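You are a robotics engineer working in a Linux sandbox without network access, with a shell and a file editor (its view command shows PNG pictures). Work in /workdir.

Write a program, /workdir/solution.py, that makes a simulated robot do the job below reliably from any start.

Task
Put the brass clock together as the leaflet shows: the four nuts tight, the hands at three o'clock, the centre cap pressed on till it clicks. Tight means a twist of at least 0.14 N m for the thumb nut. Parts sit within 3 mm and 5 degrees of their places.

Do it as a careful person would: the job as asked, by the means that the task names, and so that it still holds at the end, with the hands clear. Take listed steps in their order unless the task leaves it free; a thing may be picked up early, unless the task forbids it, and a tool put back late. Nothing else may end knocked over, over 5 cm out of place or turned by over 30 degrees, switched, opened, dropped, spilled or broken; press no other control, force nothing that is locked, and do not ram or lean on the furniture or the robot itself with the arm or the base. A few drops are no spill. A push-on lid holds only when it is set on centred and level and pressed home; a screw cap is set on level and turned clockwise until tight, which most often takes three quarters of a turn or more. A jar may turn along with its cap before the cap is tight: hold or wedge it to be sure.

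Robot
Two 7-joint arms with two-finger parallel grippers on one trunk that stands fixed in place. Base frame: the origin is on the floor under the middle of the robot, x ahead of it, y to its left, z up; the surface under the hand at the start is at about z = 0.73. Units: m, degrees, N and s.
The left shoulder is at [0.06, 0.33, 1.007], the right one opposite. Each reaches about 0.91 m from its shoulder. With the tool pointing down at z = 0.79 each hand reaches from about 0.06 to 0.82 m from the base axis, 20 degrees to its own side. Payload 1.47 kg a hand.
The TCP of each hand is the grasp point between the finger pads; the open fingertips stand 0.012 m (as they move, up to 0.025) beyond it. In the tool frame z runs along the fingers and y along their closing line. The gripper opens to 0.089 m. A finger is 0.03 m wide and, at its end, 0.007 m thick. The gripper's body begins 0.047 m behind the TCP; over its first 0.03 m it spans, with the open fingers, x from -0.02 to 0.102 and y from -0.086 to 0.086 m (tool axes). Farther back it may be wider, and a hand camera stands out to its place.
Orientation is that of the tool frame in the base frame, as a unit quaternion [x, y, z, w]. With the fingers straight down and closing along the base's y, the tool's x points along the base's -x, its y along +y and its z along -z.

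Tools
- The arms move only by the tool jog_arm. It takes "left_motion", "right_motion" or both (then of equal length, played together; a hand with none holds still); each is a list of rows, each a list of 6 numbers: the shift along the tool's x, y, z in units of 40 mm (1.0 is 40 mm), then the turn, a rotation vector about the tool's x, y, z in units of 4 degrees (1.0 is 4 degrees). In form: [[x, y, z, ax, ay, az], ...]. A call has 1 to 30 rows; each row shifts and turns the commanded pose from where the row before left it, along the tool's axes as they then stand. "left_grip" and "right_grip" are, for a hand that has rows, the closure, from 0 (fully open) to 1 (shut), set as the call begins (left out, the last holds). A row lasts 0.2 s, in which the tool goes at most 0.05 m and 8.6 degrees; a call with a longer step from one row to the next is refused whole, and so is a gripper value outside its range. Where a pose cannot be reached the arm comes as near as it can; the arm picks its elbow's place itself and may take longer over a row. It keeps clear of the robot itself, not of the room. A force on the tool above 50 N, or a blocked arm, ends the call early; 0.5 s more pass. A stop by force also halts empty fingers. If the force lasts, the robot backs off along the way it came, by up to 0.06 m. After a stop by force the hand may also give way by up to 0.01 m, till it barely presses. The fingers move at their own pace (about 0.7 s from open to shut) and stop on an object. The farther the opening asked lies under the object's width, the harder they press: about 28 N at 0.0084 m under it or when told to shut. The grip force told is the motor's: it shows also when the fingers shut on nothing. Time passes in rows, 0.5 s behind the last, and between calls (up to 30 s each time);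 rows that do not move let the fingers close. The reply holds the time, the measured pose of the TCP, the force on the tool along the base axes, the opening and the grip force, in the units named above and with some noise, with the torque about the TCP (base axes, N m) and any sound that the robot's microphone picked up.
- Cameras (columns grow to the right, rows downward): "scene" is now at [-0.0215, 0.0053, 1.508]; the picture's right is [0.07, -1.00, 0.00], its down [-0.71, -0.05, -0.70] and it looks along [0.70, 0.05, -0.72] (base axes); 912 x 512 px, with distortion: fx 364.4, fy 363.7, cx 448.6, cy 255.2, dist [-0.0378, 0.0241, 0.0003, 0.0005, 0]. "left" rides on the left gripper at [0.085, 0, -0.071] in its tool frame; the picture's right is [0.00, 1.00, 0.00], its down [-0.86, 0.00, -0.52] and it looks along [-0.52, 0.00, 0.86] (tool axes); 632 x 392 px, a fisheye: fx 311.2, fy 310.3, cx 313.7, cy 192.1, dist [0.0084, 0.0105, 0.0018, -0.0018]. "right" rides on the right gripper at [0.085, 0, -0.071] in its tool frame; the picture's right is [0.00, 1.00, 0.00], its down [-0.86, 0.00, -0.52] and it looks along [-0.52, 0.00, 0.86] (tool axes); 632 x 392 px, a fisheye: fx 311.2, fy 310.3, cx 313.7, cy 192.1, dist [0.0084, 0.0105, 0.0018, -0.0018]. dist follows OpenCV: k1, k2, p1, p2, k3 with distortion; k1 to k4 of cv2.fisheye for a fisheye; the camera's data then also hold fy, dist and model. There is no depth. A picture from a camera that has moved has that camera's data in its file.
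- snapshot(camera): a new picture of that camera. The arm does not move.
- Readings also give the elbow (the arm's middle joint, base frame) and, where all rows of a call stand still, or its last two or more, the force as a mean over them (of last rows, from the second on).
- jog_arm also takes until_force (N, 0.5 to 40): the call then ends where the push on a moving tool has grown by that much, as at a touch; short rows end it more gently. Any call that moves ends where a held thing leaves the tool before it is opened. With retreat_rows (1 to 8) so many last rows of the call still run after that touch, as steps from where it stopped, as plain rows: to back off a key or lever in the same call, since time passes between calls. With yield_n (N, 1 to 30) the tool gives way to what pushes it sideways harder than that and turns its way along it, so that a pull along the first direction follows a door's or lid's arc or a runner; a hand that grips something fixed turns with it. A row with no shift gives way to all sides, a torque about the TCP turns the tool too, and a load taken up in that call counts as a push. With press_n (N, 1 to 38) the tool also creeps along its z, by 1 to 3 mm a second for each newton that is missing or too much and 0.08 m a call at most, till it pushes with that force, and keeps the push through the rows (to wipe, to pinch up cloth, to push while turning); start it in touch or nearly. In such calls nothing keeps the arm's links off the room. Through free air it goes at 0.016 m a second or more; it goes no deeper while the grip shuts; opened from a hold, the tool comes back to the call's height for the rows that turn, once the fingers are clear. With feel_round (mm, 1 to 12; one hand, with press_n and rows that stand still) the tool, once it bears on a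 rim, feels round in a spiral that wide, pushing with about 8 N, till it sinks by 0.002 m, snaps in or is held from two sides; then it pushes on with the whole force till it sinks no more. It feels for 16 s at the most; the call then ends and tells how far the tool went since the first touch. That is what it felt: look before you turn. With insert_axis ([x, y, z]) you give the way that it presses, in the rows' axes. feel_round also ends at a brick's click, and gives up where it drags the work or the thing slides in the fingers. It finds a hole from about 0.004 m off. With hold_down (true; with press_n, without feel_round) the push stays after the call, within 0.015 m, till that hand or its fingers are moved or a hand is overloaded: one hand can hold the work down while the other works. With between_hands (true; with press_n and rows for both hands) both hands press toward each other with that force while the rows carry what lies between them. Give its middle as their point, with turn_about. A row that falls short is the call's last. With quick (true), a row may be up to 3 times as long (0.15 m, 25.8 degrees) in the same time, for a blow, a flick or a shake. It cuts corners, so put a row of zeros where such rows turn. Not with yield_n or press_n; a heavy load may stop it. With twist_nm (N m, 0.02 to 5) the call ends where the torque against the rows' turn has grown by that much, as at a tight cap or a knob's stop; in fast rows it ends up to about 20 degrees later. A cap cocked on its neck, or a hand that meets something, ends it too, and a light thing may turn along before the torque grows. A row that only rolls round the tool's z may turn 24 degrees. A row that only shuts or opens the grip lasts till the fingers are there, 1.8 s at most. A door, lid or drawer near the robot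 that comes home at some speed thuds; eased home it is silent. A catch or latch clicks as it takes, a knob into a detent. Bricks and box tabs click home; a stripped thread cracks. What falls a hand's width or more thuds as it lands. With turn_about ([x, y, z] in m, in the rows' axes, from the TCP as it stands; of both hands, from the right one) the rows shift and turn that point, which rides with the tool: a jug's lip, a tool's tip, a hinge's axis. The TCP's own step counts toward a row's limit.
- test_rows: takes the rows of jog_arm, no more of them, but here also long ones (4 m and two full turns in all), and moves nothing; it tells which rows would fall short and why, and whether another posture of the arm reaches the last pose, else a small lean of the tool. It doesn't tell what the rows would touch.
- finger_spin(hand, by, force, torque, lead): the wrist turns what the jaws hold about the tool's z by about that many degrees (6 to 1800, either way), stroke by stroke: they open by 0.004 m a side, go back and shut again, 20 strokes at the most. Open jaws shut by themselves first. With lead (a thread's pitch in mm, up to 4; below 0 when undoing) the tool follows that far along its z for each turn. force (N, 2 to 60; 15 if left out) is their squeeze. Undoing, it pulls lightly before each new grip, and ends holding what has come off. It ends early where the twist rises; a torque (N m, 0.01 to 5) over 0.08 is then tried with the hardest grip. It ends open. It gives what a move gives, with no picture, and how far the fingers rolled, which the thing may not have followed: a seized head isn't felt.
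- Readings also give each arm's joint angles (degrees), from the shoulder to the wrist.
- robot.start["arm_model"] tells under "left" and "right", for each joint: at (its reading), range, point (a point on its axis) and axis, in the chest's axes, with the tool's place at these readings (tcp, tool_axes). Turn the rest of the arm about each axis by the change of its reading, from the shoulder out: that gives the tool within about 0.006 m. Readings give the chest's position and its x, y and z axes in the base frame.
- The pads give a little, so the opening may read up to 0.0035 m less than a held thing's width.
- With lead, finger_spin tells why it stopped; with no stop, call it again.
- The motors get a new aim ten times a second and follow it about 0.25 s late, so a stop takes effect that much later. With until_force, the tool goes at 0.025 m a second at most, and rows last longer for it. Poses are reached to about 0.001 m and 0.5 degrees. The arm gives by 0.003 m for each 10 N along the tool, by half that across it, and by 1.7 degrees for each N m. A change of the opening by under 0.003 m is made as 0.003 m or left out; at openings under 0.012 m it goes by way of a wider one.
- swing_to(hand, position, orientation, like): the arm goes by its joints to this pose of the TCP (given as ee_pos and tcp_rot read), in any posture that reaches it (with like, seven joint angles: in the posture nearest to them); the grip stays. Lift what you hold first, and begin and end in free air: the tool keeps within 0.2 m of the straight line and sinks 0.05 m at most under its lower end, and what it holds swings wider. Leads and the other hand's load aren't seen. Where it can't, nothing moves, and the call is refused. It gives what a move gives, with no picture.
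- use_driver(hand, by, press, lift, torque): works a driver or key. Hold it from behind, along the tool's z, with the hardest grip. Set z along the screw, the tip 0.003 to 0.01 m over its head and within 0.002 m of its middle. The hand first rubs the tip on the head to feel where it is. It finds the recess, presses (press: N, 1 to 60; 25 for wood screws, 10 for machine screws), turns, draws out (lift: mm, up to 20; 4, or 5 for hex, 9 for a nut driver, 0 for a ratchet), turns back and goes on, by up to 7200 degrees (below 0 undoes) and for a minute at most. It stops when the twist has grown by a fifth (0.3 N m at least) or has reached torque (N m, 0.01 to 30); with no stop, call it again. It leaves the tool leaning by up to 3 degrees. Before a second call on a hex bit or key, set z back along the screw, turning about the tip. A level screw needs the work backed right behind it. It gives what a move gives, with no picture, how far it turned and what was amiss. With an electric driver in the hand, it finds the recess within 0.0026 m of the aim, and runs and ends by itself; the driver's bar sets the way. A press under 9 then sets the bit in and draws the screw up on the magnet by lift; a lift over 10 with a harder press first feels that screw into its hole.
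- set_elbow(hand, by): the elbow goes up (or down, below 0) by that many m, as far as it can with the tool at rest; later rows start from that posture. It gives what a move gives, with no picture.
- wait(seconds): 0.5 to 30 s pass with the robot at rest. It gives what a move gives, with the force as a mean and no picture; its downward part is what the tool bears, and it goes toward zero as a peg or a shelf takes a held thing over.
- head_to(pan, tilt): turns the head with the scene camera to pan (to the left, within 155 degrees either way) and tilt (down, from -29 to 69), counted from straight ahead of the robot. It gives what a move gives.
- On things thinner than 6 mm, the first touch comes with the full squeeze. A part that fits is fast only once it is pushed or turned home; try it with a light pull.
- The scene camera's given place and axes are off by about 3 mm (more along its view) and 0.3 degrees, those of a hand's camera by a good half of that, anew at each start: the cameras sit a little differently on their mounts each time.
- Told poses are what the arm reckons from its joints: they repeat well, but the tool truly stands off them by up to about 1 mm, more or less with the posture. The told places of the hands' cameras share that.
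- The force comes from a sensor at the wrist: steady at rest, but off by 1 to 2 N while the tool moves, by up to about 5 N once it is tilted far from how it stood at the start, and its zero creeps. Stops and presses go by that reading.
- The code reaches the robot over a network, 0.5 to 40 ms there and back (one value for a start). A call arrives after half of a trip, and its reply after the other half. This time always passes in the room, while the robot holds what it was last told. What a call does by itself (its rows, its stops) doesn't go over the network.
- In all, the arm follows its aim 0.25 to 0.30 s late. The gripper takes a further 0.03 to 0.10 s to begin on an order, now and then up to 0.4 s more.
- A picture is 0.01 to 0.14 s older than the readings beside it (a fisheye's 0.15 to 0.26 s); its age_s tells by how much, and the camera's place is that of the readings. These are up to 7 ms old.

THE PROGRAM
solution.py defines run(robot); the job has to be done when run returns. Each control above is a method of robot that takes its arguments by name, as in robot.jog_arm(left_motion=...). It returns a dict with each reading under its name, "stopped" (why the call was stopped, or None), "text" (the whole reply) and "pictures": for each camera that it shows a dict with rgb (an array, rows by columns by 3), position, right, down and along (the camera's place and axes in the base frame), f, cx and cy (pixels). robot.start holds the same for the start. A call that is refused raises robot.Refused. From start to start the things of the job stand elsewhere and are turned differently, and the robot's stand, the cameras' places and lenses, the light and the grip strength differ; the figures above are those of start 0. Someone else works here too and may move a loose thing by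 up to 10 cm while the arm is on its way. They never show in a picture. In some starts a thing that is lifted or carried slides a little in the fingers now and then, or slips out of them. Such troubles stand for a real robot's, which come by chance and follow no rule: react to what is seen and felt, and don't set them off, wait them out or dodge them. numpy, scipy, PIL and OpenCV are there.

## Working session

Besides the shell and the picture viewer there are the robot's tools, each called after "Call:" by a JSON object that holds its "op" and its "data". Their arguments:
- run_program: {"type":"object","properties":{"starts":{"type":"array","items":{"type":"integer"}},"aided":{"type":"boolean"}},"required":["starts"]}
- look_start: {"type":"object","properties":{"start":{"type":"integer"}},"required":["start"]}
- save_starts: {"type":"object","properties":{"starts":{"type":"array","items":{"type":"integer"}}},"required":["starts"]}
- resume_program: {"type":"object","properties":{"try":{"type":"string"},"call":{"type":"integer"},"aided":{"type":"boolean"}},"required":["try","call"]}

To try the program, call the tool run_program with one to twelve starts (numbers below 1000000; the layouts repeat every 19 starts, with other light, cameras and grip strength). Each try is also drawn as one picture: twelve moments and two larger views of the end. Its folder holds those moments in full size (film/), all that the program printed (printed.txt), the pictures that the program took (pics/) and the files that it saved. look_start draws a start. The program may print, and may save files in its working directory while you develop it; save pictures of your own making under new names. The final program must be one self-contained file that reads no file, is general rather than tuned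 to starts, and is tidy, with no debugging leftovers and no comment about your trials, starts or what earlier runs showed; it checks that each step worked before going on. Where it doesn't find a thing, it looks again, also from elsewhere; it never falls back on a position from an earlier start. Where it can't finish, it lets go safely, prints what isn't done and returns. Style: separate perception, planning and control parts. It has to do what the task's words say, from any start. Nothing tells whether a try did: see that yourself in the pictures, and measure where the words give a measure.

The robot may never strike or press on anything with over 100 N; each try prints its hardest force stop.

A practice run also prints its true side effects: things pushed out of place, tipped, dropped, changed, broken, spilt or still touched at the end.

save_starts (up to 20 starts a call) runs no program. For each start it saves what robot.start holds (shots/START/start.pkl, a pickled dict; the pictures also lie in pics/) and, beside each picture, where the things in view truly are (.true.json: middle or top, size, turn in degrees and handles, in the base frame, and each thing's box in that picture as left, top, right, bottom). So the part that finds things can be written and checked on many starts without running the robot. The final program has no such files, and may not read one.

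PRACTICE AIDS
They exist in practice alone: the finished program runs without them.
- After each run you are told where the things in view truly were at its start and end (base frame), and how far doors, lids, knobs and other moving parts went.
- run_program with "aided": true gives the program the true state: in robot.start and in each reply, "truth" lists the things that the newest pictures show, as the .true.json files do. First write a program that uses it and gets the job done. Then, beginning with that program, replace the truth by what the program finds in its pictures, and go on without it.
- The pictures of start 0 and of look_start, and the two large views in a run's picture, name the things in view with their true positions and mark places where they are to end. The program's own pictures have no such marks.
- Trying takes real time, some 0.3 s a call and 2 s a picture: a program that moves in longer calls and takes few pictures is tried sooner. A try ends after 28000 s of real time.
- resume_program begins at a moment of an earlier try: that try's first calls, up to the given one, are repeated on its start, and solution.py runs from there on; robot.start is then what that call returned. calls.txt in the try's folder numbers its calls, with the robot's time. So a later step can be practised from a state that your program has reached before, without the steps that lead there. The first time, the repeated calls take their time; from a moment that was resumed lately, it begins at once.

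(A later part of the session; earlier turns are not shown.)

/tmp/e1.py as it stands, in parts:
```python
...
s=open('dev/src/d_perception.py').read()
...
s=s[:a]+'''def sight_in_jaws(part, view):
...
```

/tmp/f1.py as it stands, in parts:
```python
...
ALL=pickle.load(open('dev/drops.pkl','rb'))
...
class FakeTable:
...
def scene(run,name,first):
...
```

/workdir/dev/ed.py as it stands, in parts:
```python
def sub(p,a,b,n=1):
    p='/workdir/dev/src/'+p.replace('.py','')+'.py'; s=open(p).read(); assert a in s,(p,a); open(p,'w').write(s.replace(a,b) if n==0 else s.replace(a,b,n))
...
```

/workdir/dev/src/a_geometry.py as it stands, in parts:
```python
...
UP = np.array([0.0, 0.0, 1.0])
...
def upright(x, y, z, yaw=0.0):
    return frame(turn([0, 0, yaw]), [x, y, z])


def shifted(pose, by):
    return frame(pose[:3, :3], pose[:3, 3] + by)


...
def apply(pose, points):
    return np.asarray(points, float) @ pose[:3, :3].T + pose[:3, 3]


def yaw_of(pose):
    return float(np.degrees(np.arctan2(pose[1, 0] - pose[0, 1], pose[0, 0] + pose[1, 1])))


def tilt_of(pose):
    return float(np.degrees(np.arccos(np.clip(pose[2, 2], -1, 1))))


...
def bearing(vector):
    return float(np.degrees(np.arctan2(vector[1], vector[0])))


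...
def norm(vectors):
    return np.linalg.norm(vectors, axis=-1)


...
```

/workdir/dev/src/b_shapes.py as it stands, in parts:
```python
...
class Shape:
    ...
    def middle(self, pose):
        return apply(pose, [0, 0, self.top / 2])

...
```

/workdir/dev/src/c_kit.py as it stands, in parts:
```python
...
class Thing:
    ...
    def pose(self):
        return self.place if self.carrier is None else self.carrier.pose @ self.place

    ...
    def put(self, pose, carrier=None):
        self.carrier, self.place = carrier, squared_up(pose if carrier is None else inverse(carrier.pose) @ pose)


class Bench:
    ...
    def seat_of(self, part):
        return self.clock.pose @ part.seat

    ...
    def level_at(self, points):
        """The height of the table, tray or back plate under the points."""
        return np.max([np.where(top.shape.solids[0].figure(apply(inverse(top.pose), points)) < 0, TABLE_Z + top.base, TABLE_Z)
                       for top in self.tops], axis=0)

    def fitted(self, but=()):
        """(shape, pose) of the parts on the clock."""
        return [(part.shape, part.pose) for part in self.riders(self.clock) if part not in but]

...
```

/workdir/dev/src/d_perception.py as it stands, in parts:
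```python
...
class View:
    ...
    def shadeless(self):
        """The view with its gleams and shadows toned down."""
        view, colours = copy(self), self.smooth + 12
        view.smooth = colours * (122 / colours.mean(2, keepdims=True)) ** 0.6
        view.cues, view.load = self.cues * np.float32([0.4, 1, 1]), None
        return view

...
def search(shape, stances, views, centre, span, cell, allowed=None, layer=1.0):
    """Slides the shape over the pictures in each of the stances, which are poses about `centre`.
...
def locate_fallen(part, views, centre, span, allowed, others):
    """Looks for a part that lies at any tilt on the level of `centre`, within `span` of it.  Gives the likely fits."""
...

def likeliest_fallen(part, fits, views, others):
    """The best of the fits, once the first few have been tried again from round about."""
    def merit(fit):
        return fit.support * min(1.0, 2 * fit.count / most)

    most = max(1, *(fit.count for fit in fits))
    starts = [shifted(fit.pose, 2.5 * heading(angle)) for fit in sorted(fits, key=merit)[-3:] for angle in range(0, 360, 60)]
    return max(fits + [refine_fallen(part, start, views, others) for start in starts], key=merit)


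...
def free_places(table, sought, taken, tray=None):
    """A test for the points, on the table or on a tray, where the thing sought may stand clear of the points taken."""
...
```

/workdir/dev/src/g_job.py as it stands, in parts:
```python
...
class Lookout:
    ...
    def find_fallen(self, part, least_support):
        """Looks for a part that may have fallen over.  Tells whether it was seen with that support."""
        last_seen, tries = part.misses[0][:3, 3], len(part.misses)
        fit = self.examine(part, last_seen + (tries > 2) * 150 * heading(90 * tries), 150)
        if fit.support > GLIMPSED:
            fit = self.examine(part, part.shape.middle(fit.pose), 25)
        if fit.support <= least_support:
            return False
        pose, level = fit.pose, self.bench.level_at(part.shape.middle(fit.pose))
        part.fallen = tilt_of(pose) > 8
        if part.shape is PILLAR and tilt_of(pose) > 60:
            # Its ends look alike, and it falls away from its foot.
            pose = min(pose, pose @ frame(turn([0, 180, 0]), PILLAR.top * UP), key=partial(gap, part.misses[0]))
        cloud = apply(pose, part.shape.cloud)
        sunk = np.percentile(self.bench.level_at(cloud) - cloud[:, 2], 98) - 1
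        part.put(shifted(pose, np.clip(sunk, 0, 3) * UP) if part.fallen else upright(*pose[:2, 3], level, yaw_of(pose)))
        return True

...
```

```bash
cd /workdir && cat dev/lib.py && echo ---- && cat /tmp/f1.py && echo ---- && cat /tmp/f2.py && echo ---- && cat /tmp/f8.py && ls runs | tail -30
```

```text
"""dev helper: loads the source modules into one namespace, plus drawing aids"""
import glob, pickle, json, sys
import numpy as np, cv2
np.set_printoptions(suppress=True,linewidth=200,precision=2,threshold=200)
for _f in sorted(glob.glob('/workdir/dev/src/*.py')):
    exec(compile(open(_f).read(),_f,'exec'),globals())
def pk(run,name): return pickle.load(open(glob.glob('/workdir/runs/%03d_*'%run)[0]+'/'+name+'.pkl','rb'))
def save(name,im): cv2.imwrite(name,im[:,:,::-1])
def gam(im,g=0.6): return (255*(im/255.)**g).astype(np.uint8)
def grid(ims,n):
    h=max(i.shape[0] for i in ims); w=max(i.shape[1] for i in ims)
    W=np.zeros((h*((len(ims)+n-1)//n),w*n,3),np.uint8)
    for i,im in enumerate(ims):
        if im.ndim==2: im=np.dstack([im]*3)
        W[(i//n)*h:(i//n)*h+im.shape[0],(i%n)*w:(i%n)*w+im.shape[1]]=im
    return W
def zoom(v,P,half=50,k=4,pts=(),g=0.75,label=None):
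    """crop of view v around world point P with overlays [(uv,colour)]"""
    u=np.round(v.project(np.array(P,float))).astype(int)
    im=cv2.copyMakeBorder(v.rgb,400,400,400,400,cv2.BORDER_CONSTANT)[u[1]+400-half:u[1]+400+half,u[0]+400-half:u[0]+400+half]
    im=gam(cv2.resize(im,None,fx=k,fy=k,interpolation=cv2.INTER_CUBIC),g)
    for uv,col in pts:
        for q in (uv-u+half+0.5)*k-0.5: cv2.circle(im,(int(q[0]*16),int(q[1]*16)),16,col,-1,cv2.LINE_AA,4)
    if label: cv2.putText(im,label,(3,14),0,0.45,(255,255,255),1,cv2.LINE_AA)
    return im
def overlay(v,shape,T,half=50,k=4,others=(),P=None,label=None):
    e=visible_edges(v,shape,T,others); m=match_edges(v,e,1.5); good=m.found&(np.abs(m.offset)<0.8); uv=v.project(e.points)
    return zoom(v,apply(T,shape.cloud.mean(0)) if P is None else P,half,k,[(uv[good],(0,255,0)),(uv[~good],(255,0,0))],label=label)
def top(v,T,z,half,res=0.15):
    a=np.arange(half,-half,-res); A,B=np.meshgrid(a,a,indexing='ij')
    uv=v.project(apply(T,np.stack([A,B,np.full_like(A,z)],-1))).astype(np.float32)
    return cv2.remap(v.rgb,uv[...,0],uv[...,1],cv2.INTER_CUBIC)
CAL9=frame(turn(np.degrees([0.00118664,0.00325112,-0.00099745])),[-0.509,-0.410,0.312])
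def v3(name,fix=None):
    d=pk(3,name); c=d['pic']; s=d['read']
    h=min(('left','right'),key=lambda h:np.linalg.norm(np.array(c['position'])-s[h+'_ee_pos']))
    return mkview(c,(CAL9 if h=='left' else np.eye(4)) if fix is None else fix)
def mkview(c,fix=np.eye(4)): return View(c,told_pose(c)@inverse(MOUNT0),MOUNT0,fix,89.)
MOUNT0=frame(turn([0,-31.15,0])@np.array([[0,-1.,0],[1,0,0],[0,0,1]]),[85,0,-70.5])
def pstr(T): return '(%.2f %.2f %.2f yaw %.2f tilt %.2f)'%(*T[:3,3],yaw_of(T),tilt_of(T))
def tune(make,p0,groups,sig=0.35,free=(3,3,0.3,0,0,0),psig=1.5,reaches=(3,2,1.5,1.5)):
    """fits shape parameters; groups=[(views,pose,others)], each view may shift by sig mm"""
    from scipy.spatial import cKDTree
    names=list(p0); x=np.array([p0[k] for k in names],float); x0=x.copy()
    obs=[(g,v,(G[2] if len(G)>2 else ())) for g,G in enumerate(groups) for v in G[0]]
    n=len(x); N=n+6*len(groups)+3*len(obs); y=np.zeros(N); y[:n]=x
    S=np.r_[np.full(n,psig),np.tile(np.maximum(free,1e-3),len(groups)),np.full(3*len(obs),max(sig,1e-3))]
    def pose(y,i):
        g=obs[i][0]; T=groups[g][1]; o=n+6*len(groups)+3*i
        return shifted(nudged(T,y[n+6*g:n+6*g+6],T),y[o:o+3])
    for reach in reaches:
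        sh=make(**dict(zip(names,y[:n]))); alts=[make(**dict(zip(names,y[:n]+0.15*e))) for e in np.eye(n)]
        H=np.diag(1/S**2); b=-(y-np.r_[x0,np.zeros(N-n)])/S**2; sup=[]
        for i,(g,v,oth) in enumerate(obs):
            T=pose(y,i); e=visible_edges(v,sh,T,oth); m=match_edges(v,e,reach); w=edge_weights(m,reach)/0.7**2; J=np.zeros((len(w),N)); own=apply(inverse(T),e.points)
            if not len(w): continue
            for k,a in enumerate(alts):
                ea=a.edges(apply(inverse(T),v.eye)); d,j=cKDTree(ea.points).query(own); dv=ea.points[j]-own; dv-=ea.along[j]*np.sum(dv*ea.along[j],1)[:,None]
                J[:,k]=np.where(norm(dv)<0.4,np.sum((v.project(apply(T,own+dv))-m.pixels)*m.normal,1)/0.15,0)
            for k in list(range(n+6*g,n+6*g+6))+list(range(n+6*len(groups)+3*i,n+6*len(groups)+3*i+3)):
                y2=y.copy(); y2[k]+=0.01; J[:,k]=np.sum((v.project(apply(pose(y2,i),own))-m.pixels)*m.normal,1)/0.01
            H+=J.T@(w[:,None]*J); b+=J.T@(w*m.offset); sup.append(np.mean(m.found&(abs(m.offset)<0.9)))
        y=y+np.linalg.solve(H,b)
    sd=np.sqrt(np.diag(np.linalg.inv(H)))
    print(' '.join('%s=%.2f(%.2f)'%(k,a,s) for k,a,s in zip(names,y,sd)),'| support %.2f'%np.mean(sup))
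    return dict(zip(names,y[:n])),make(**dict(zip(names,y[:n]))),[pose(y,i) for i in range(len(obs))]
def note(*a): pass
def rv(run,i):
    d=pk(run,'v%03d'%i); pic=dict(d['meta']); pic['rgb']=cv2.imdecode(d['png'],1)
    v=View(pic,d['tool'],d['mount'],d['fix'],d['opening']); v.d=d; v.poses=d['poses']; return v
def bench_of(v):
    b=Bench(); named={t.name:t for t in b.things}
    class A: pose=v.tool
    named.update({'left':A,'right':A,None:None})
    for n,(c,p) in v.d['things'].items(): named[n].carrier,named[n].place=named[c],p
    b.named=named
    return b
def rv(run,i):
    d=pickle.load(open(glob.glob('/workdir/runs/'+('%03d_*'%run if isinstance(run,int) else '%03d_start%d'%run))[0]+'/v%03d.pkl'%i,'rb')); pic=dict(d['meta']); pic['rgb']=cv2.imdecode(d['png'],1)
    v=View(pic,d['tool'],d['mount'],d['fix'],d['opening']); v.d=d; v.poses=d['poses']; v.pic=pic; return v
def nviews(run): return len(glob.glob('/workdir/runs/%03d_start%d/v*.pkl'%run))
def raw(run,i): return pickle.load(open('/workdir/runs/%03d_start%d/v%03d.pkl'%(*run,i),'rb'))
def lab(im,t):
    im=im.copy(); cv2.putText(im,t,(3,14),0,0.45,(255,255,255),1,cv2.LINE_AA); return im
def tr(v,word): return [(t['name'],[round(1000*c) for c in t['centre']],t['yaw'],t['tilt']) for t in (v.d if hasattr(v,'d') else v)['truth'] or [] if word in t['name']]
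import re
def events(run,word):
    out=[]
    for l in open('/workdir/runs/%03d_start%d/notes.txt'%run):
        m=re.match(r'c(\d+) v(-?\d+) +(.*)',l)
        if m and m.group(3).startswith(word): out.append((int(m.group(2)),m.group(3)))
    return out
CAL=pickle.load(open('/workdir/dev/cal19.pkl','rb'))
def rvc(run,i):
    v=rv(run,i)
    if run[0]==19: v.fix=CAL[run[1],v.d['side']]
    return v
----
exec(open('/workdir/dev/lib.py').read())
import time
ALL=pickle.load(open('dev/drops.pkl','rb'))
D=[d for d in ALL if re.match('anchor|.*wheel|barrel|pillar',d[1]) and d[3] and d[3]['centre'][2]>0.7]
class FakeTable:
    def from_edge(s,p): return np.full(p.shape[:-1],100.)
    def cover(s,p): return np.full(p.shape[:-1],100.)
def scene(run,name,first):
    views=[rv(run,first+i) for i in range(3)]; b=bench_of(views[0]); part=b.named[name]; taken=[]; others=[]
    gone={n:t for r,n,f,t in ALL if r==run and f<first and t and (t['tilt']>5 or norm(1000*np.array(t['centre'][:2])-b.named[n].pose[:2,3])>12)}
    for o in b.things:
        if o is part: continue
        if o in b.trays: others.append((o.shape,o.pose))
        elif o.name in gone: taken.append(1000*np.array(gone[o.name]['centre'][:2])+np.array([r*heading(a)[:2] for r in (0,5,10) for a in range(0,360,30)]))
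        else:
            taken.append(footprint(o))
            if gap(o.pose,part.pose)<220: others.append((o.shape,o.pose))
    return views,b,part,taken,others
def tinted(view,p,gain):
    v=copy(view); s=view.smooth+12; l=s.mean(2,keepdims=True)
    v.smooth=(gain*122*s/l*(l/122)**p).astype(np.float32); v.cues=view.cues*np.float32([p,1,1]); return v
----
exec(open('/tmp/f1.py').read())
R={}; import os
for run,name,first,t in D[int(sys.argv[1])::2]:
    if len(sys.argv)>2 and not re.search(sys.argv[2],name): continue
    views,b,part,taken,others=scene(run,name,first); views=[tinted(v,float(os.environ["P"]),1) for v in views]; sh=part.shape; c=part.pose[:3,3]; T0=1000*np.array(t['centre'])
    t0=time.time(); F=[]
    for tray,level in ((None,730),(part.carrier,744)):
        fig=part.carrier; free=free_places(FakeTable(),part,taken)
        def allowed(p): 
            d=fig.shape.solids[0].figure(apply(inverse(fig.pose),p))
            return (d<0 if tray else d>7)&free(p)
        F+=locate_fallen(part,views,np.r_[c[:2],level],150,allowed,others)
    n=max(f.count for f in F); merit=lambda f:f.support*min(1,f.count/(0.5*n))
    F.sort(key=lambda f:-merit(f)); f=likeliest_fallen(part,F,views,others)
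    far=[g for g in F if norm(sh.middle(g.pose)-T0)>12]; wrong=[g for g in F if norm(sh.middle(g.pose)-T0)<12 and abs(g.pose[:3,2]@f.pose[:3,2] if 'pillar' in name else max(0,g.pose[:3,2]@f.pose[:3,2]))<0.96]
    print(run,name,'true tilt',t['tilt'],'| best s%.2f m%.2f n%d tilt %.0f err'%(f.support,merit(f),f.count,tilt_of(f.pose)),sh.middle(f.pose)-T0,'best far %.2f'%max([merit(g) for g in far]+[0]),'other tilt %.2f'%max([merit(g) for g in wrong]+[0]),'t %.1f'%(time.time()-t0),flush=True)
    R[run,name]=f.pose
pickle.dump(R,open('/tmp/R%s.pkl'%sys.argv[1],'wb'))
----
exec(open('/tmp/f1.py').read())
R={}; [R.update(pickle.load(open('/tmp/R%d.pkl'%i,'rb'))) for i in (0,1)]
for run,name,first,t in D[int(sys.argv[1])::2]:
    if t['tilt']<5 or t['tilt']==180 or (run[1],name)==(27,'hour wheel'): continue
    views,b,part,taken,others=scene(run,name,first)
    gone=[n for r,n,f,t2 in ALL if r==run and f<first and t2 and t2['tilt']>5]
    b.things=[o for o in b.things if o.name not in gone]
    st=pickle.load(open('runs/%03d_start%d/state_calibrate_the_right_camera.pkl'%run,'rb')); b.table=TableTop.__new__(TableTop); b.table.maps=st['table']
    part.put(R[run,name]); part.fallen=True
    t0=time.time(); G=[]; cl=apply(part.pose,part.shape.cloud); part.put(shifted(part.pose,np.clip(np.percentile(b.level_at(cl)-cl[:,2],98)-1,0,3)*UP)); t1=time.time(); p=plan_pick_up(b,part); t2=time.time()
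    s='%s %-12s tilt %3.0f head %4.0f at %s grasps %4d t %.1f %.1f | '%(run,name,tilt_of(part.pose),bearing(part.pose[:3,2]),np.round(part.shape.middle(part.pose)),len(G),t1-t0,t2-t1)
    if p is None: print(s,'NONE',flush=True); continue
    tool=part.pose@p.grasp; end=righted(part.shape,p.grasp); held=apply(inverse(p.grasp),np.arange(0.5,part.shape.top)[:,None]*UP); ov=np.flatnonzero((abs(held[:,0])<15)&(held[:,2]<25.3))
    class A: side=p.side; pose=tool
    part.put(part.pose,A); t0=time.time(); g=plan_setting_down(b,part,footprint(b.clock))
    print(s,p.side,'w %.0f/%.0f'%(p.width,p.opening),'lean %.0f -> %.0f left %.0f roll %.0f held %d-%d floor %.1f'%(lean_of(tool),lean_of(end@p.grasp),tilt_of(end),wrist_roll(p.side,tool),ov[0],ov[-1],tool[2,3]-overhang(tool)-b.level_at(tool[:3,3])),'| goal',None if g is None else (np.round(g[:3,3]),round(wrist_roll(p.side,g@p.grasp))),'%.1f'%(time.time()-t0),flush=True)
019_start2
019_start3
019_start4
019_start5
019_start6
019_start7
019_start8
019_start9
020_start10
020_start11
020_start9
021_start0
021_start13
021_start14
022_start13
022_start15
022_start16
022_start17
022_start18
022_start20
022_start21
022_start22
022_start23
022_start24
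022_start25
022_start26
023_start15
023_start20
023_start27
023_start28
```

```bash
cd /workdir && cat > /tmp/g1.py <<'E'
import glob,pickle,sys,time,numpy as np
def load(d):
    g={}
    for f in sorted(glob.glob('/workdir/dev/%s/*.py'%d)): exec(compile(open(f).read(),f,'exec'),g)
    g['note']=lambda *a:None
    return g
def bench(g,st):
    b=g['Bench'](); named={t.name:t for t in b.things}; named[None]=None
    for n,(c,p) in st['things'].items(): named[n].carrier,named[n].place=named[c],p
    b.named=named; return b
N,O=load('src'),load('src_023')
for run in ('022_start13','022_start20'):
    keys=['calibrate_the_right_camera','anchor','escape_wheel','barrel','large_wheel','medium_wheel','pillar_1','pillar_2','pillar_3','set_the_anchor_straight','front_plate','nut_1','nut_2','nut_3','nut_4','dial','hour_wheel','hour_hand','set_the_hands_to_three_o\'clock']
    for i,k in enumerate(keys):
        st=pickle.load(open('runs/%s/state_%s.pkl'%(run,k),'rb')); out=[]
        for g in (O,N):
            b=bench(g,st); part=b.parts[i]; t=time.process_time(); p=g['plan_transfer'](b,part,b.seat_of(part),(0,) if part in b.nuts else None)
            if p is None: out.append('NONE'); continue
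            tool=part.pose@p.grasp
            out.append('%s yaw %4.0f lean %2.0f end %4.0f t %.1f'%(p.side,g['bearing'](tool[:3,0]),N['lean_of'](tool),g['bearing']((p.goal@p.grasp)[:3,0]),time.process_time()-t))
        print(run,'%-13s'%part.name,' | '.join(out),'' if out[0][:-5]==out[1][:-5] else 'DIFF')
E
python /tmp/g1.py
```

```text
022_start13 anchor        left yaw   -3 lean -0 end  -15 t 0.0 | left yaw   -3 lean -0 end  -15 t 0.0 
022_start13 escape wheel  left yaw   -3 lean -0 end  -29 t 0.0 | left yaw   -3 lean -0 end  -29 t 0.0 
022_start13 barrel        left yaw   -3 lean -0 end  -29 t 0.0 | left yaw   -3 lean -0 end  -29 t 0.0 
022_start13 large wheel   left yaw   -3 lean -0 end  -29 t 0.0 | left yaw   -3 lean -0 end  -29 t 0.1 
022_start13 medium wheel  left yaw  -18 lean  6 end  -44 t 0.0 | left yaw  -18 lean  6 end  -44 t 0.0 
022_start13 pillar 1      right yaw   13 lean 12 end   31 t 0.1 | right yaw   13 lean 12 end   31 t 0.2 
022_start13 pillar 2      right yaw   13 lean  0 end   31 t 0.1 | right yaw   13 lean  0 end   31 t 0.1 
022_start13 pillar 3      right yaw   13 lean  0 end   31 t 0.0 | right yaw   13 lean  0 end   31 t 0.1 
022_start13 pillar 4      right yaw   13 lean  0 end   31 t 0.0 | right yaw   13 lean  0 end   31 t 0.1 
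022_start13 front plate   right yaw   39 lean 29 end   44 t 0.0 | right yaw   39 lean 29 end   44 t 0.0 
022_start13 nut 1         left yaw  -47 lean  0 end  -29 t 0.1 | left yaw  -47 lean  0 end  -29 t 0.2 
022_start13 nut 2         right yaw   28 lean  0 end   31 t 0.0 | right yaw   28 lean  0 end   31 t 0.1 
022_start13 nut 3         right yaw   13 lean  0 end   46 t 0.0 | right yaw   13 lean  0 end   46 t 0.1 
022_start13 nut 4         right yaw   13 lean  0 end   32 t 0.0 | right yaw   13 lean  0 end   32 t 0.1 
022_start13 dial          right yaw   35 lean  0 end   62 t 0.2 | right yaw   35 lean  0 end   62 t 0.2 
022_start13 hour wheel    left yaw  -18 lean -0 end   47 t 0.1 | left yaw  -18 lean -0 end   47 t 0.2 
022_start13 hour hand     right yaw   -2 lean  0 end  -88 t 0.0 | right yaw   -2 lean  0 end  -88 t 0.0 
022_start13 minute hand   right yaw   -2 lean  0 end    2 t 0.0 | right yaw   -2 lean  0 end    2 t 0.0 
022_start13 cap           left yaw  -15 lean  0 end  -28 t 0.2 | left yaw  -15 lean  0 end  -28 t 0.1 
022_start20 anchor        left yaw    8 lean -0 end  -13 t 0.0 | left yaw    8 lean -0 end  -13 t 0.0 
022_start20 escape wheel  left yaw   -7 lean -0 end  -27 t 0.0 | left yaw   -7 lean -0 end  -27 t 0.0 
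022_start20 barrel        left yaw    8 lean -0 end  -27 t 0.0 | left yaw    8 lean -0 end  -27 t 0.0 
022_start20 large wheel   left yaw   -7 lean -0 end  -27 t 0.0 | left yaw   -7 lean -0 end  -27 t 0.0 
022_start20 medium wheel  left yaw   -7 lean -0 end  -42 t 0.0 | left yaw   -7 lean -0 end  -42 t 0.0 
022_start20 pillar 1      right yaw   22 lean 12 end   33 t 0.1 | right yaw   22 lean 12 end   33 t 0.1 
022_start20 pillar 2      right yaw    7 lean -0 end   18 t 0.1 | right yaw    7 lean -0 end   18 t 0.1 
022_start20 pillar 3      right yaw    7 lean -0 end   33 t 0.0 | right yaw    7 lean -0 end   33 t 0.1 
022_start20 pillar 4      right yaw    7 lean -0 end   33 t 0.0 | right yaw    7 lean -0 end   33 t 0.1 
022_start20 front plate   right yaw   46 lean 29 end   46 t 0.0 | right yaw   46 lean 29 end   46 t 0.0 
022_start20 nut 1         NONE | NONE 
022_start20 nut 2         right yaw   22 lean -0 end   19 t 0.0 | right yaw   22 lean -0 end   19 t 0.1 
022_start20 nut 3         right yaw   22 lean -0 end   34 t 0.0 | right yaw   22 lean -0 end   34 t 0.1 
022_start20 nut 4         right yaw    7 lean -0 end   34 t 0.0 | right yaw    7 lean -0 end   34 t 0.1 
022_start20 dial          right yaw   34 lean 12 end   34 t 0.1 | right yaw   34 lean 12 end   34 t 0.1 
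022_start20 hour wheel    left yaw   -7 lean -0 end   50 t 0.1 | left yaw   -7 lean -0 end   50 t 0.2 
022_start20 hour hand     right yaw   -8 lean  0 end  -86 t 0.0 | right yaw   -8 lean  0 end  -86 t 0.0 
022_start20 minute hand   right yaw   -8 lean  0 end    5 t 0.0 | right yaw   -8 lean  0 end    5 t 0.0 
022_start20 cap           left yaw  -30 lean  0 end  -25 t 0.2 | left yaw   15 lean  0 end  -25 t 0.2 DIFF
```

```bash
cd /workdir && cat > /tmp/g2.py <<'E'
exec(open('/tmp/f1.py').read())
for run,name,first,t in ALL:
    if t and re.search('hand|hour wheel',name): print(run,name,first,np.round(1000*np.array(t['centre'])),t['tilt'],t['yaw'])
E
python /tmp/g2.py
```

```text
(23, 15) hour wheel 38 [266. 895.  10.] 126 147.0
(23, 15) hour hand 43 [ 555. -236.  748.] 180 -118.0
(23, 15) minute hand 48 [ 636. -337.  734.] 0 -86.0
(23, 20) hour wheel 40 [565. 101. 738.] 180 -60.0
(23, 20) hour hand 45 [ 618. -302.  748.] 180 51.0
(23, 20) minute hand 50 [ 615. -363.  748.] 0 -99.0
(23, 27) hour wheel 40 [776. 285. 740.] 127 -84.0
(23, 27) hour hand 45 [ 638. -273.  748.] 0 -88.0
(23, 27) minute hand 50 [ 604. -370.  734.] 180 -16.0
(23, 28) hour wheel 40 [601. 131. 740.] 127 59.0
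(23, 28) hour hand 45 [ 636. -241.  748.] 180 136.0
(23, 28) minute hand 50 [ 660. -301.  748.] 180 75.0
```

```bash
cd /workdir && cat > /tmp/g3.py <<'E'
exec(open('/tmp/f1.py').read())
DD=[d for d in ALL if d[3] and d[3]['centre'][2]>0.7 and re.search('hand|hour wheel',d[1])]
R={}
for run,name,first,t in DD[int(sys.argv[1])::2]:
    views,b,part,taken,others=scene(run,name,first); views=[v.shadeless() for v in views]; sh=part.shape; c=part.pose[:3,3]; T0=1000*np.array(t['centre'])
    t0=time.time(); free=free_places(FakeTable(),part,taken)
    F=[fit for level in (730,744,746) for fit in locate_fallen(part,views,np.r_[c[:2],level],150,lambda p:free(p)&(b.level_at(p)==level),others)]
    f=likeliest_fallen(part,F,views,others)
    print(run,name,'true tilt',t['tilt'],'yaw',t['yaw'],'| best s%.2f n%d tilt %.0f yaw %.0f err'%(f.support,f.count,tilt_of(f.pose),bearing(f.pose[:3,0])),sh.middle(f.pose)-T0,'others',[(round(g.support,2),round(tilt_of(g.pose)),round(norm(sh.middle(g.pose)-T0))) for g in sorted(F,key=lambda g:-g.support)[:6]],'t %.1f'%(time.time()-t0),flush=True)
    R[run,name]=f.pose
pickle.dump(R,open('/tmp/RH%s.pkl'%sys.argv[1],'wb'))
E
(OMP_NUM_THREADS=1 python /tmp/g3.py 0 > /tmp/o0 2>&1 &  OMP_NUM_THREADS=1 python /tmp/g3.py 1 > /tmp/o1 2>&1; wait); cat /tmp/o0 /tmp/o1
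```

```text
(23, 15) hour hand true tilt 180 yaw -118.0 | best s1.00 n226 tilt 177 yaw 151 err [12.66 -7.19 -0.75] others [(1.0, 177, 15), (0.99, 177, 14), (0.99, 177, 14), (0.98, 176, 15), (0.95, 10, 14), (0.95, 10, 14)] t 21.3
(23, 20) hour wheel true tilt 180 yaw -60.0 | best s0.88 n267 tilt 177 yaw -20 err [2.04 0.85 5.63] others [(0.87, 177, 5), (0.87, 177, 5), (0.86, 177, 6), (0.86, 177, 6), (0.86, 177, 5), (0.83, 175, 4)] t 13.6
(23, 20) minute hand true tilt 0 yaw -99.0 | best s0.91 n161 tilt 174 yaw -9 err [-20.84   5.59  -5.3 ] others [(0.91, 173, 22), (0.91, 174, 22), (0.91, 172, 22), (0.9, 6, 22), (0.88, 1, 22), (0.87, 2, 22)] t 22.5
(23, 27) hour hand true tilt 0 yaw -88.0 | best s0.99 n132 tilt 163 yaw 1 err [-15.82  -1.23  -2.97] others [(0.99, 163, 16), (0.99, 166, 16), (0.98, 166, 16), (0.97, 163, 16), (0.95, 2, 15), (0.93, 2, 15)] t 22.1
(23, 28) hour wheel true tilt 127 yaw 59.0 | best s0.75 n261 tilt 126 yaw 80 err [-0.11  2.18  2.1 ] others [(0.7, 127, 3), (0.7, 127, 3), (0.7, 127, 3), (0.69, 127, 3), (0.69, 127, 3), (0.68, 127, 3)] t 15.4
(23, 28) minute hand true tilt 180 yaw 75.0 | best s0.96 n333 tilt 175 yaw -15 err [-20.97   5.49   0.19] others [(1.0, 93, 52), (0.96, 175, 22), (0.95, 175, 22), (0.95, 178, 22), (0.94, 179, 22), (0.94, 178, 22)] t 22.8
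(23, 15) minute hand true tilt 0 yaw -86.0 | best s0.83 n320 tilt 7 yaw 3 err [-22.09  -1.12  -0.41] others [(0.83, 7, 22), (0.82, 4, 22), (0.82, 3, 22), (0.8, 165, 23), (0.79, 165, 23), (0.77, 7, 22)] t 22.0
(23, 20) hour hand true tilt 180 yaw 51.0 | best s0.96 n217 tilt 174 yaw -39 err [-11.45  11.19  -3.05] others [(0.95, 174, 17), (0.95, 170, 16), (0.95, 176, 16), (0.95, 177, 16), (0.9, 2, 17), (0.9, 9, 16)] t 20.3
(23, 27) hour wheel true tilt 127 yaw -84.0 | best s0.53 n199 tilt 154 yaw 149 err [-114.81 -134.28   -1.56] others [(0.52, 157, 177), (0.51, 158, 177), (0.5, 148, 19), (0.49, 154, 177), (0.49, 11, 177), (0.49, 14, 177)] t 11.8
(23, 27) minute hand true tilt 180 yaw -16.0 | best s0.96 n337 tilt 177 yaw -106 err [ 6.25 20.89 -0.86] others [(0.96, 177, 22), (0.95, 179, 22), (0.95, 179, 22), (0.91, 11, 21), (0.9, 166, 22), (0.89, 4, 22)] t 22.4
(23, 28) hour hand true tilt 180 yaw 136.0 | best s0.97 n234 tilt 170 yaw 46 err [-10.56 -11.12   0.29] others [(0.97, 170, 15), (0.97, 173, 15), (0.95, 176, 15), (0.95, 176, 15), (0.88, 10, 15), (0.88, 13, 15)] t 21.7
```

```bash
cd /workdir && grep -H -E "LOST|SETBACK" runs/0{19,20,21,22}_*/notes.txt | sed 's/runs\///; s/\/notes.txt//' | cut -c1-150 | awk -F: '{c[$1]++; if (c[$1]<=9) print}'
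```

```text
019_start1:c73 v12 SETBACK the back plate is not where it was
019_start1:c98 v18 SETBACK the back plate is not where it was
019_start1:c123 v24 SETBACK the back plate is not where it was
019_start1:c148 v30 SETBACK the back plate is not where it was
019_start1:c173 v36 SETBACK the back plate is not where it was
019_start1:c234 v40 SETBACK the anchor does not go on
019_start1:c279 v42 SETBACK the anchor does not go on
019_start1:c546 v74 SETBACK the pillar 2 does not go on
019_start1:c650 v81 SETBACK the pillar 3 does not go on
019_start10:c131 v16 SETBACK the anchor does not go on
019_start10:c451 v64 SETBACK no arm can carry the nut 1
019_start10:c453 v64 SETBACK no arm can carry the nut 1
019_start10:c455 v64 SETBACK no arm can carry the nut 1
019_start10:c457 v64 SETBACK no arm can carry the nut 1
019_start10:c459 v64 SETBACK no arm can carry the nut 1
019_start10:c684 v93 SETBACK the hour hand does not go on
019_start11:c130 v16 SETBACK the anchor does not go on
019_start11:c175 v18 SETBACK the anchor does not go on
019_start11:c183 v19 SETBACK the left arm was stopped: stopped in row 2 (left hand): the held thing left the tool; the commanded pose is now the measu
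019_start11:c184 v19 LOST anchor (659.85 25.03 847.69 yaw -107.58)
019_start11:c201 v24 SETBACK the anchor is not where it was
019_start11:c219 v28 SETBACK the anchor is not where it was
019_start11:c536 v75 SETBACK the left arm was stopped: stopped in row 7 (left hand): the held thing left the tool; the commanded pose is now the measu
019_start11:c537 v75 LOST nut 1 (583.97 -112.19 853.40 yaw -0.78)
019_start11:c551 v79 SETBACK no arm can carry the nut 1
019_start12:c462 v74 SETBACK the jaws did not close on the nut 3
019_start12:c469 v75 SETBACK the nut 3 is not where it was
019_start12:c487 v79 SETBACK the nut 3 is not where it was
019_start12:c505 v83 SETBACK the nut 3 is not where it was
019_start12:c523 v87 SETBACK the nut 3 is not where it was
019_start2:c69 v12 SETBACK the back plate is not where it was
019_start2:c151 v22 SETBACK the anchor does not go on
019_start2:c196 v24 SETBACK the anchor does not go on
019_start2:c241 v26 SETBACK the anchor does not go on
019_start2:c286 v28 SETBACK the anchor does not go on
019_start2:c331 v30 SETBACK the anchor does not go on
019_start2:c335 v30 SETBACK the left arm fell short of its target
019_start2:c340 v30 SETBACK the left arm fell short of its target
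019_start2:c345 v30 SETBACK the left arm fell short of its target
019_start3:c126 v16 SETBACK the anchor does not go on
019_start4:c378 v62 SETBACK no arm can carry the nut 1
019_start4:c380 v62 SETBACK no arm can carry the nut 1
019_start4:c382 v62 SETBACK no arm can carry the nut 1
019_start4:c384 v62 SETBACK no arm can carry the nut 1
019_start4:c386 v62 SETBACK no arm can carry the nut 1
019_start4:c404 v64 SETBACK the right arm was stopped: stopped in row 6 (right hand): the held thing left the tool; the commanded pose is now the meas
019_start4:c406 v64 LOST nut 2 (610.26 -155.28 770.51 yaw 0.31)
019_start4:c423 v68 SETBACK no arm can carry the nut 2
019_start4:c425 v68 SETBACK no arm can carry the nut 2
019_start5:c73 v12 SETBACK the back plate is not where it was
019_start5:c98 v18 SETBACK the back plate is not where it was
019_start5:c123 v24 SETBACK the back plate is not where it was
019_start5:c148 v30 SETBACK the back plate is not where it was
019_start5:c173 v36 SETBACK the back plate is not where it was
019_start5:c182 v37 SETBACK the anchor is not where it was
019_start5:c198 v41 SETBACK the anchor is not where it was
019_start5:c214 v45 SETBACK the anchor is not where it was
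019_start5:c232 v49 SETBACK the anchor is not where it was
019_start6:c130 v16 SETBACK the anchor does not go on
019_start6:c175 v18 SETBACK the anchor does not go on
019_start6:c220 v20 SETBACK the anchor does not go on
019_start6:c265 v22 SETBACK the anchor does not go on
019_start6:c310 v24 SETBACK the anchor does not go on
019_start6:c535 v51 SETBACK the right arm was stopped: stopped in row 7 (right hand): the held thing left the tool; the commanded pose is now the meas
019_start6:c537 v51 LOST pillar 2 (637.29 -143.87 772.62 yaw -0.11)
019_start6:c609 v59 SETBACK the pillar 2 does not go on
019_start6:c612 v59 SETBACK the right arm fell short of its target
019_start7:c601 v86 SETBACK the dial does not go on
019_start7:c603 v86 LOST dial (608.83 19.58 797.55 yaw -2.96)
019_start7:c620 v90 SETBACK no arm can carry the dial
019_start7:c622 v90 SETBACK no arm can carry the dial
019_start7:c624 v90 SETBACK no arm can carry the dial
019_start7:c626 v90 SETBACK no arm can carry the dial
019_start7:c716 v103 SETBACK the back plate is not where it was
019_start7:c734 v107 SETBACK the back plate is not where it was
019_start7:c752 v111 SETBACK the back plate is not where it was
019_start8:c9 v2 SETBACK the back plate is not to be seen
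019_start8:c24 v5 SETBACK the front plate is not to be seen
019_start8:c103 v19 SETBACK the anchor is not where it was
019_start8:c121 v23 SETBACK the anchor is not where it was
019_start8:c141 v27 SETBACK the anchor is not where it was
019_start8:c159 v31 SETBACK the anchor is not where it was
019_start8:c177 v35 SETBACK the anchor is not where it was
019_start8:c186 v36 SETBACK the escape wheel is not where it was
019_start8:c206 v40 SETBACK the escape wheel is not where it was
019_start9:c126 v16 SETBACK the anchor does not go on
020_start10:c572 v93 SETBACK the right arm fell short of its target
020_start10:c576 v93 SETBACK row 1 steps farther than a row can; nothing moved
020_start10:c579 v93 SETBACK the right arm fell short of its target
020_start10:c584 v93 SETBACK the right arm fell short of its target
020_start10:c585 v93 SETBACK the right arm fell short of its target
020_start10:c588 v93 SETBACK the right arm fell short of its target
020_start11:c134 v20 LOST dial (745.17 -353.29 820.73 yaw 16.56)
020_start11:c321 v53 SETBACK the right arm was stopped: stopped in row 7 (right hand): the held thing left the tool; the commanded pose is now the mea
020_start11:c323 v53 LOST pillar 1 (643.34 -112.92 773.34 yaw -0.85)
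020_start11:c343 v58 SETBACK the pillar 1 is not where it was
020_start11:c418 v71 SETBACK the dial is not where it was
020_start11:c522 v89 SETBACK the right arm fell short of its target
020_start11:c526 v89 SETBACK row 1 steps farther than a row can; nothing moved
020_start11:c529 v89 SETBACK the right arm fell short of its target
020_start11:c535 v89 SETBACK the right arm fell short of its target
020_start9:c67 v11 SETBACK row 1 steps farther than a row can; nothing moved
020_start9:c71 v11 SETBACK row 1 steps farther than a row can; nothing moved
020_start9:c76 v11 SETBACK the right arm fell short of its target
020_start9:c83 v11 SETBACK the right arm fell short of its target
020_start9:c86 v11 SETBACK the right arm fell short of its target
020_start9:c91 v11 SETBACK the right arm fell short of its target
021_start13:c548 v85 SETBACK the right arm fell short of its target
021_start13:c551 v85 SETBACK the right arm fell short of its target
021_start13:c554 v85 SETBACK the right arm fell short of its target
021_start13:c557 v85 SETBACK the right arm fell short of its target
021_start13:c560 v85 SETBACK the right arm fell short of its target
021_start13:c563 v85 SETBACK the right arm fell short of its target
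021_start14:c147 v24 SETBACK what the left hand held has slipped out
021_start14:c148 v24 LOST barrel (775.15 423.20 852.41 yaw 12.98 tilt 0.1)
021_start14:c192 v32 SETBACK what the left hand held has slipped out
021_start14:c193 v32 LOST large wheel (796.65 331.31 771.80 yaw 13.00 tilt 0.2)
021_start14:c277 v46 SETBACK the right arm fell short of its target
021_start14:c556 v88 SETBACK what the right hand held has slipped out
021_start14:c558 v88 LOST nut 3 (539.69 75.44 803.33 yaw 162.74 tilt 1.9)
022_start13:c424 v67 SETBACK nut 1 has not come tight
022_start13:c531 v79 SETBACK nut 3 has not come tight
022_start15:c22 v4 SETBACK the left arm fell short of its target
022_start15:c32 v6 SETBACK the left arm fell short of its target
022_start15:c41 v8 SETBACK the left arm fell short of its target
022_start15:c51 v10 SETBACK the left arm fell short of its target
022_start15:c61 v12 SETBACK the left arm fell short of its target
022_start15:c229 v39 SETBACK what the left hand held has slipped out
022_start15:c230 v39 LOST large wheel (717.02 294.53 850.55 yaw -22.47 tilt 0.1)
022_start15:c236 v41 SETBACK the large wheel is not where it was
022_start15:c257 v46 SETBACK the large wheel is not where it was
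022_start16:c206 v34 SETBACK what the left hand held has slipped out
022_start16:c207 v34 LOST medium wheel (843.85 291.73 834.58 yaw 32.00 tilt 0.2)
022_start16:c213 v36 SETBACK the medium wheel is not where it was
022_start16:c234 v41 SETBACK the medium wheel is not where it was
022_start16:c255 v46 SETBACK the medium wheel is not where it was
022_start16:c276 v51 SETBACK the medium wheel is not where it was
022_start16:c297 v56 SETBACK the medium wheel is not where it was
022_start17:c486 v76 SETBACK what the right hand held has slipped out
022_start17:c488 v76 LOST nut 3 (579.98 -198.35 774.45 yaw -7.58 tilt 0.2)
022_start18:c572 v86 SETBACK nut 4 has not come tight
022_start20:c23 v4 SETBACK the left arm fell short of its target
022_start20:c33 v6 SETBACK the left arm fell short of its target
022_start20:c514 v80 SETBACK nut 2 has not come tight
022_start20:c620 v92 SETBACK nut 4 has not come tight
022_start23:c482 v76 SETBACK the nut 3 is not where it was
022_start24:c430 v68 SETBACK nut 1 has not come tight
022_start24:c451 v70 SETBACK nut 1 has not come tight
022_start24:c472 v72 SETBACK nut 1 has not come tight
022_start24:c618 v89 SETBACK nut 4 has not come tight
022_start25:c419 v67 SETBACK nut 1 has not come tight
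022_start25:c524 v79 SETBACK nut 3 has not come tight
022_start26:c510 v78 SETBACK nut 3 has not come tight
022_start26:c533 v80 SETBACK nut 3 has not come tight
```

```bash
cd /workdir && cat dev/ed.py && cat > /tmp/e1.py <<'E'
exec(open('/workdir/dev/ed.py').read())
sub('c_kit','''    def fitted(self, but=()):''','''    def depth_of(self, shape, pose):
        """How far a shape at that pose would reach into the level under it."""
        cloud = apply(pose, shape.cloud)
        return float(np.percentile(self.level_at(cloud) - cloud[:, 2], 98))

    def fitted(self, but=()):''')
sub('d_perception','''def likeliest_fallen(part, fits, views, others):
    """The best of the fits, once the first few have been tried again from round about."""
    def merit(fit):
        return fit.support * min(1.0, 2 * fit.count / most)
''','''def likeliest_fallen(bench, part, fits, views, others):
    """The best of the fits that neither float nor sink in, once the first few have been tried again from round about."""
    def merit(fit):
        return fit.support * min(1.0, 2 * fit.count / most) - max(0.0, abs(bench.depth_of(part.shape, fit.pose)) - 1.5) / 30
''')
sub('g_job','likeliest_fallen(part, fits, views, others)','likeliest_fallen(bench, part, fits, views, others)')
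sub('g_job','''        cloud = apply(pose, part.shape.cloud)
        sunk = np.percentile(self.bench.level_at(cloud) - cloud[:, 2], 98) - 1
        part.put(shifted(pose, np.clip(sunk, 0, 3) * UP) if part.fallen else upright(*pose[:2, 3], level, yaw_of(pose)))
''','''        pose = shifted(pose, np.clip(self.bench.depth_of(part.shape, pose) - 1, 0, 3) * UP)
        part.put(pose if part.fallen else upright(*pose[:2, 3], level, yaw_of(pose)))
''')
E
python /tmp/e1.py && sed -i 's/likeliest_fallen(part,/likeliest_fallen(b,part,/; s/round(norm(sh.middle(g.pose)-T0)))/round(norm(sh.middle(g.pose)-T0)),round(b.depth_of(sh,g.pose),1))/; s/,sh.middle(f.pose)-T0,/,sh.middle(f.pose)-T0,"depth %.1f"%b.depth_of(sh,f.pose),/; s/\[:6\]/[:3]/' /tmp/g3.py && sed -i "s/re.search('hand|hour wheel',d\[1\])/re.search(sys.argv[2],d[1])/" /tmp/g3.py && (OMP_NUM_THREADS=1 python /tmp/g3.py 0 'hand|wheel|anchor|barrel|pillar' > /tmp/o0 2>&1 &  OMP_NUM_THREADS=1 python /tmp/g3.py 1 'hand|wheel|anchor|barrel|pillar' > /tmp/o1 2>&1; wait); cat /tmp/o0 /tmp/o1 | sed 's/others.*//'
```

```text
def sub(p,a,b,n=1):
    p='/workdir/dev/src/'+p.replace('.py','')+'.py'; s=open(p).read(); assert a in s,(p,a); open(p,'w').write(s.replace(a,b) if n==0 else s.replace(a,b,n))
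def between(p,a,b,new):
    p='/workdir/dev/src/'+p.replace('.py','')+'.py'; s=open(p).read(); i=s.index(a); j=s.index(b,i) if b else len(s); open(p,'w').write(s[:i]+new+s[j:])
(23, 15) escape wheel true tilt 0 yaw -78.0 | best s0.75 n354 tilt 1 yaw 110 err [-0.03  0.61  0.  ] depth -0.6 
(23, 15) large wheel true tilt 135 yaw 20.0 | best s0.70 n455 tilt 135 yaw 170 err [0.35 0.11 0.78] depth -1.8 
(23, 15) hour hand true tilt 180 yaw -118.0 | best s1.00 n226 tilt 177 yaw 151 err [12.66 -7.19 -0.75] depth 0.7 
(23, 15) pillar 4 true tilt 90 yaw 178.0 | best s0.92 n224 tilt 88 yaw -97 err [-0.69 -0.33 -0.42] depth 0.7 
(23, 15) pillar 3 true tilt 90 yaw -113.0 | best s0.93 n217 tilt 89 yaw 113 err [-0.31 -0.27 -0.09] depth 0.7 
(23, 20) escape wheel true tilt 42 yaw -134.0 | best s0.72 n382 tilt 42 yaw 100 err [0.12 0.3  0.66] depth -0.9 
(23, 20) large wheel true tilt 0 yaw -65.0 | best s0.92 n483 tilt 1 yaw 20 err [ 0.5  -0.16  0.37] depth -3.9 
(23, 20) hour wheel true tilt 180 yaw -60.0 | best s0.83 n267 tilt 175 yaw 50 err [ 1.41 -0.68  3.22] depth -3.1 
(23, 20) minute hand true tilt 0 yaw -99.0 | best s0.91 n161 tilt 174 yaw -9 err [-20.84   5.59  -5.3 ] depth 5.4 
(23, 20) pillar 1 true tilt 90 yaw -36.0 | best s0.82 n207 tilt 86 yaw -138 err [-0.17  1.95 -1.94] depth 2.6 
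(23, 27) anchor true tilt 120 yaw 149.0 | best s0.76 n468 tilt 120 yaw 149 err [ 1.04 -1.09 -0.32] depth 1.6 
(23, 27) large wheel true tilt 56 yaw -77.0 | best s0.72 n510 tilt 56 yaw 40 err [ 0.15 -0.18  0.72] depth -1.5 
(23, 27) hour wheel true tilt 127 yaw -84.0 | best s0.53 n199 tilt 154 yaw 149 err [-114.81 -134.28   -1.56] depth 0.1 
(23, 27) minute hand true tilt 180 yaw -16.0 | best s0.96 n337 tilt 177 yaw -106 err [ 6.25 20.89 -0.86] depth 0.8 
(23, 27) pillar 1 true tilt 90 yaw -47.0 | best s0.94 n233 tilt 88 yaw -108 err [ 0.4  -0.38 -0.18] depth 0.5 
(23, 28) anchor true tilt 120 yaw -5.0 | best s0.71 n298 tilt 119 yaw -5 err [-2.78  1.33 -0.05] depth 1.5 
(23, 28) barrel true tilt 0 yaw -84.0 | best s0.79 n600 tilt 0 yaw -130 err [-0.18  0.42  0.17] depth -4.4 
(23, 28) medium wheel true tilt 142 yaw 57.0 | best s0.78 n249 tilt 143 yaw 160 err [-1.58 -0.25  1.9 ] depth -2.9 
(23, 28) hour hand true tilt 180 yaw 136.0 | best s0.97 n234 tilt 170 yaw 46 err [-10.56 -11.12   0.29] depth 0.1 
(23, 28) pillar 4 true tilt 90 yaw -21.0 | best s0.88 n228 tilt 89 yaw -110 err [ 0.31  0.09 -0.1 ] depth 0.6 
(23, 28) pillar 3 true tilt 90 yaw -32.0 | best s0.90 n227 tilt 89 yaw -121 err [ 0.09 -0.64  0.01] depth 0.5 
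(23, 15) barrel true tilt 126 yaw 118.0 | best s0.57 n467 tilt 130 yaw 90 err [ 0.14  0.9  -0.22] depth -1.9 
(23, 15) medium wheel true tilt 142 yaw -126.0 | best s0.62 n448 tilt 142 yaw 119 err [-0.09  0.73  0.46] depth -1.5 
(23, 15) minute hand true tilt 0 yaw -86.0 | best s0.83 n320 tilt 7 yaw 3 err [-22.09  -1.12  -0.41] depth 0.4 
(23, 15) pillar 1 true tilt 88 yaw 14.0 | best s0.94 n239 tilt 85 yaw 109 err [-0.19 -0.35 -0.9 ] depth 1.2 
(23, 20) anchor true tilt 101 yaw 72.0 | best s0.71 n486 tilt 101 yaw 71 err [-1.14 -6.56 -0.44] depth -1.5 
(23, 20) barrel true tilt 0 yaw -89.0 | best s0.87 n600 tilt 0 yaw 50 err [0.63 0.32 0.07] depth -4.4 
(23, 20) medium wheel true tilt 59 yaw -80.0 | best s0.76 n478 tilt 59 yaw 20 err [ 0.79 -0.28  0.73] depth -1.3 
(23, 20) hour hand true tilt 180 yaw 51.0 | best s0.95 n217 tilt 170 yaw -39 err [-11.55  11.06  -2.34] depth 2.7 
(23, 20) pillar 4 true tilt 0 yaw -79.0 | best s0.90 n168 tilt 2 yaw -80 err [-0.03  2.1  -2.8 ] depth 2.8 
(23, 20) pillar 3 true tilt 0 yaw -107.0 | best s0.91 n156 tilt 13 yaw 59 err [-4.74  0.85 -2.95] depth 2.7 
(23, 27) barrel true tilt 26 yaw -66.0 | best s0.69 n559 tilt 24 yaw 90 err [0.22 0.31 0.17] depth -5.7 
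(23, 27) medium wheel true tilt 59 yaw -79.0 | best s0.77 n474 tilt 59 yaw 20 err [1.01 0.95 0.98] depth -1.5 
(23, 27) hour hand true tilt 0 yaw -88.0 | best s0.97 n132 tilt 163 yaw 0 err [-15.81  -0.27  -3.37] depth 5.7 
(23, 27) pillar 4 true tilt 90 yaw -11.0 | best s0.94 n189 tilt 95 yaw 80 err [ 0.96 -0.35  0.48] depth 0.3 
(23, 27) pillar 3 true tilt 110 yaw 133.0 | best s0.88 n288 tilt 71 yaw -139 err [ 1.02 -0.54 -1.16] depth -0.2 
(23, 28) escape wheel true tilt 41 yaw -123.0 | best s0.64 n387 tilt 40 yaw 130 err [-0.32  0.3   0.37] depth -0.3 
(23, 28) large wheel true tilt 48 yaw -93.0 | best s0.66 n523 tilt 50 yaw 170 err [-0.63  0.44  0.25] depth -0.9 
(23, 28) hour wheel true tilt 127 yaw 59.0 | best s0.74 n261 tilt 126 yaw 92 err [-0.12  2.18  2.01] depth -2.2 
(23, 28) minute hand true tilt 180 yaw 75.0 | best s0.96 n333 tilt 175 yaw -15 err [-20.97   5.49   0.19] depth -0.1 
(23, 28) pillar 1 true tilt 90 yaw -113.0 | best s0.87 n265 tilt 94 yaw -41 err [0.13 0.47 0.62] depth -0.3 
```

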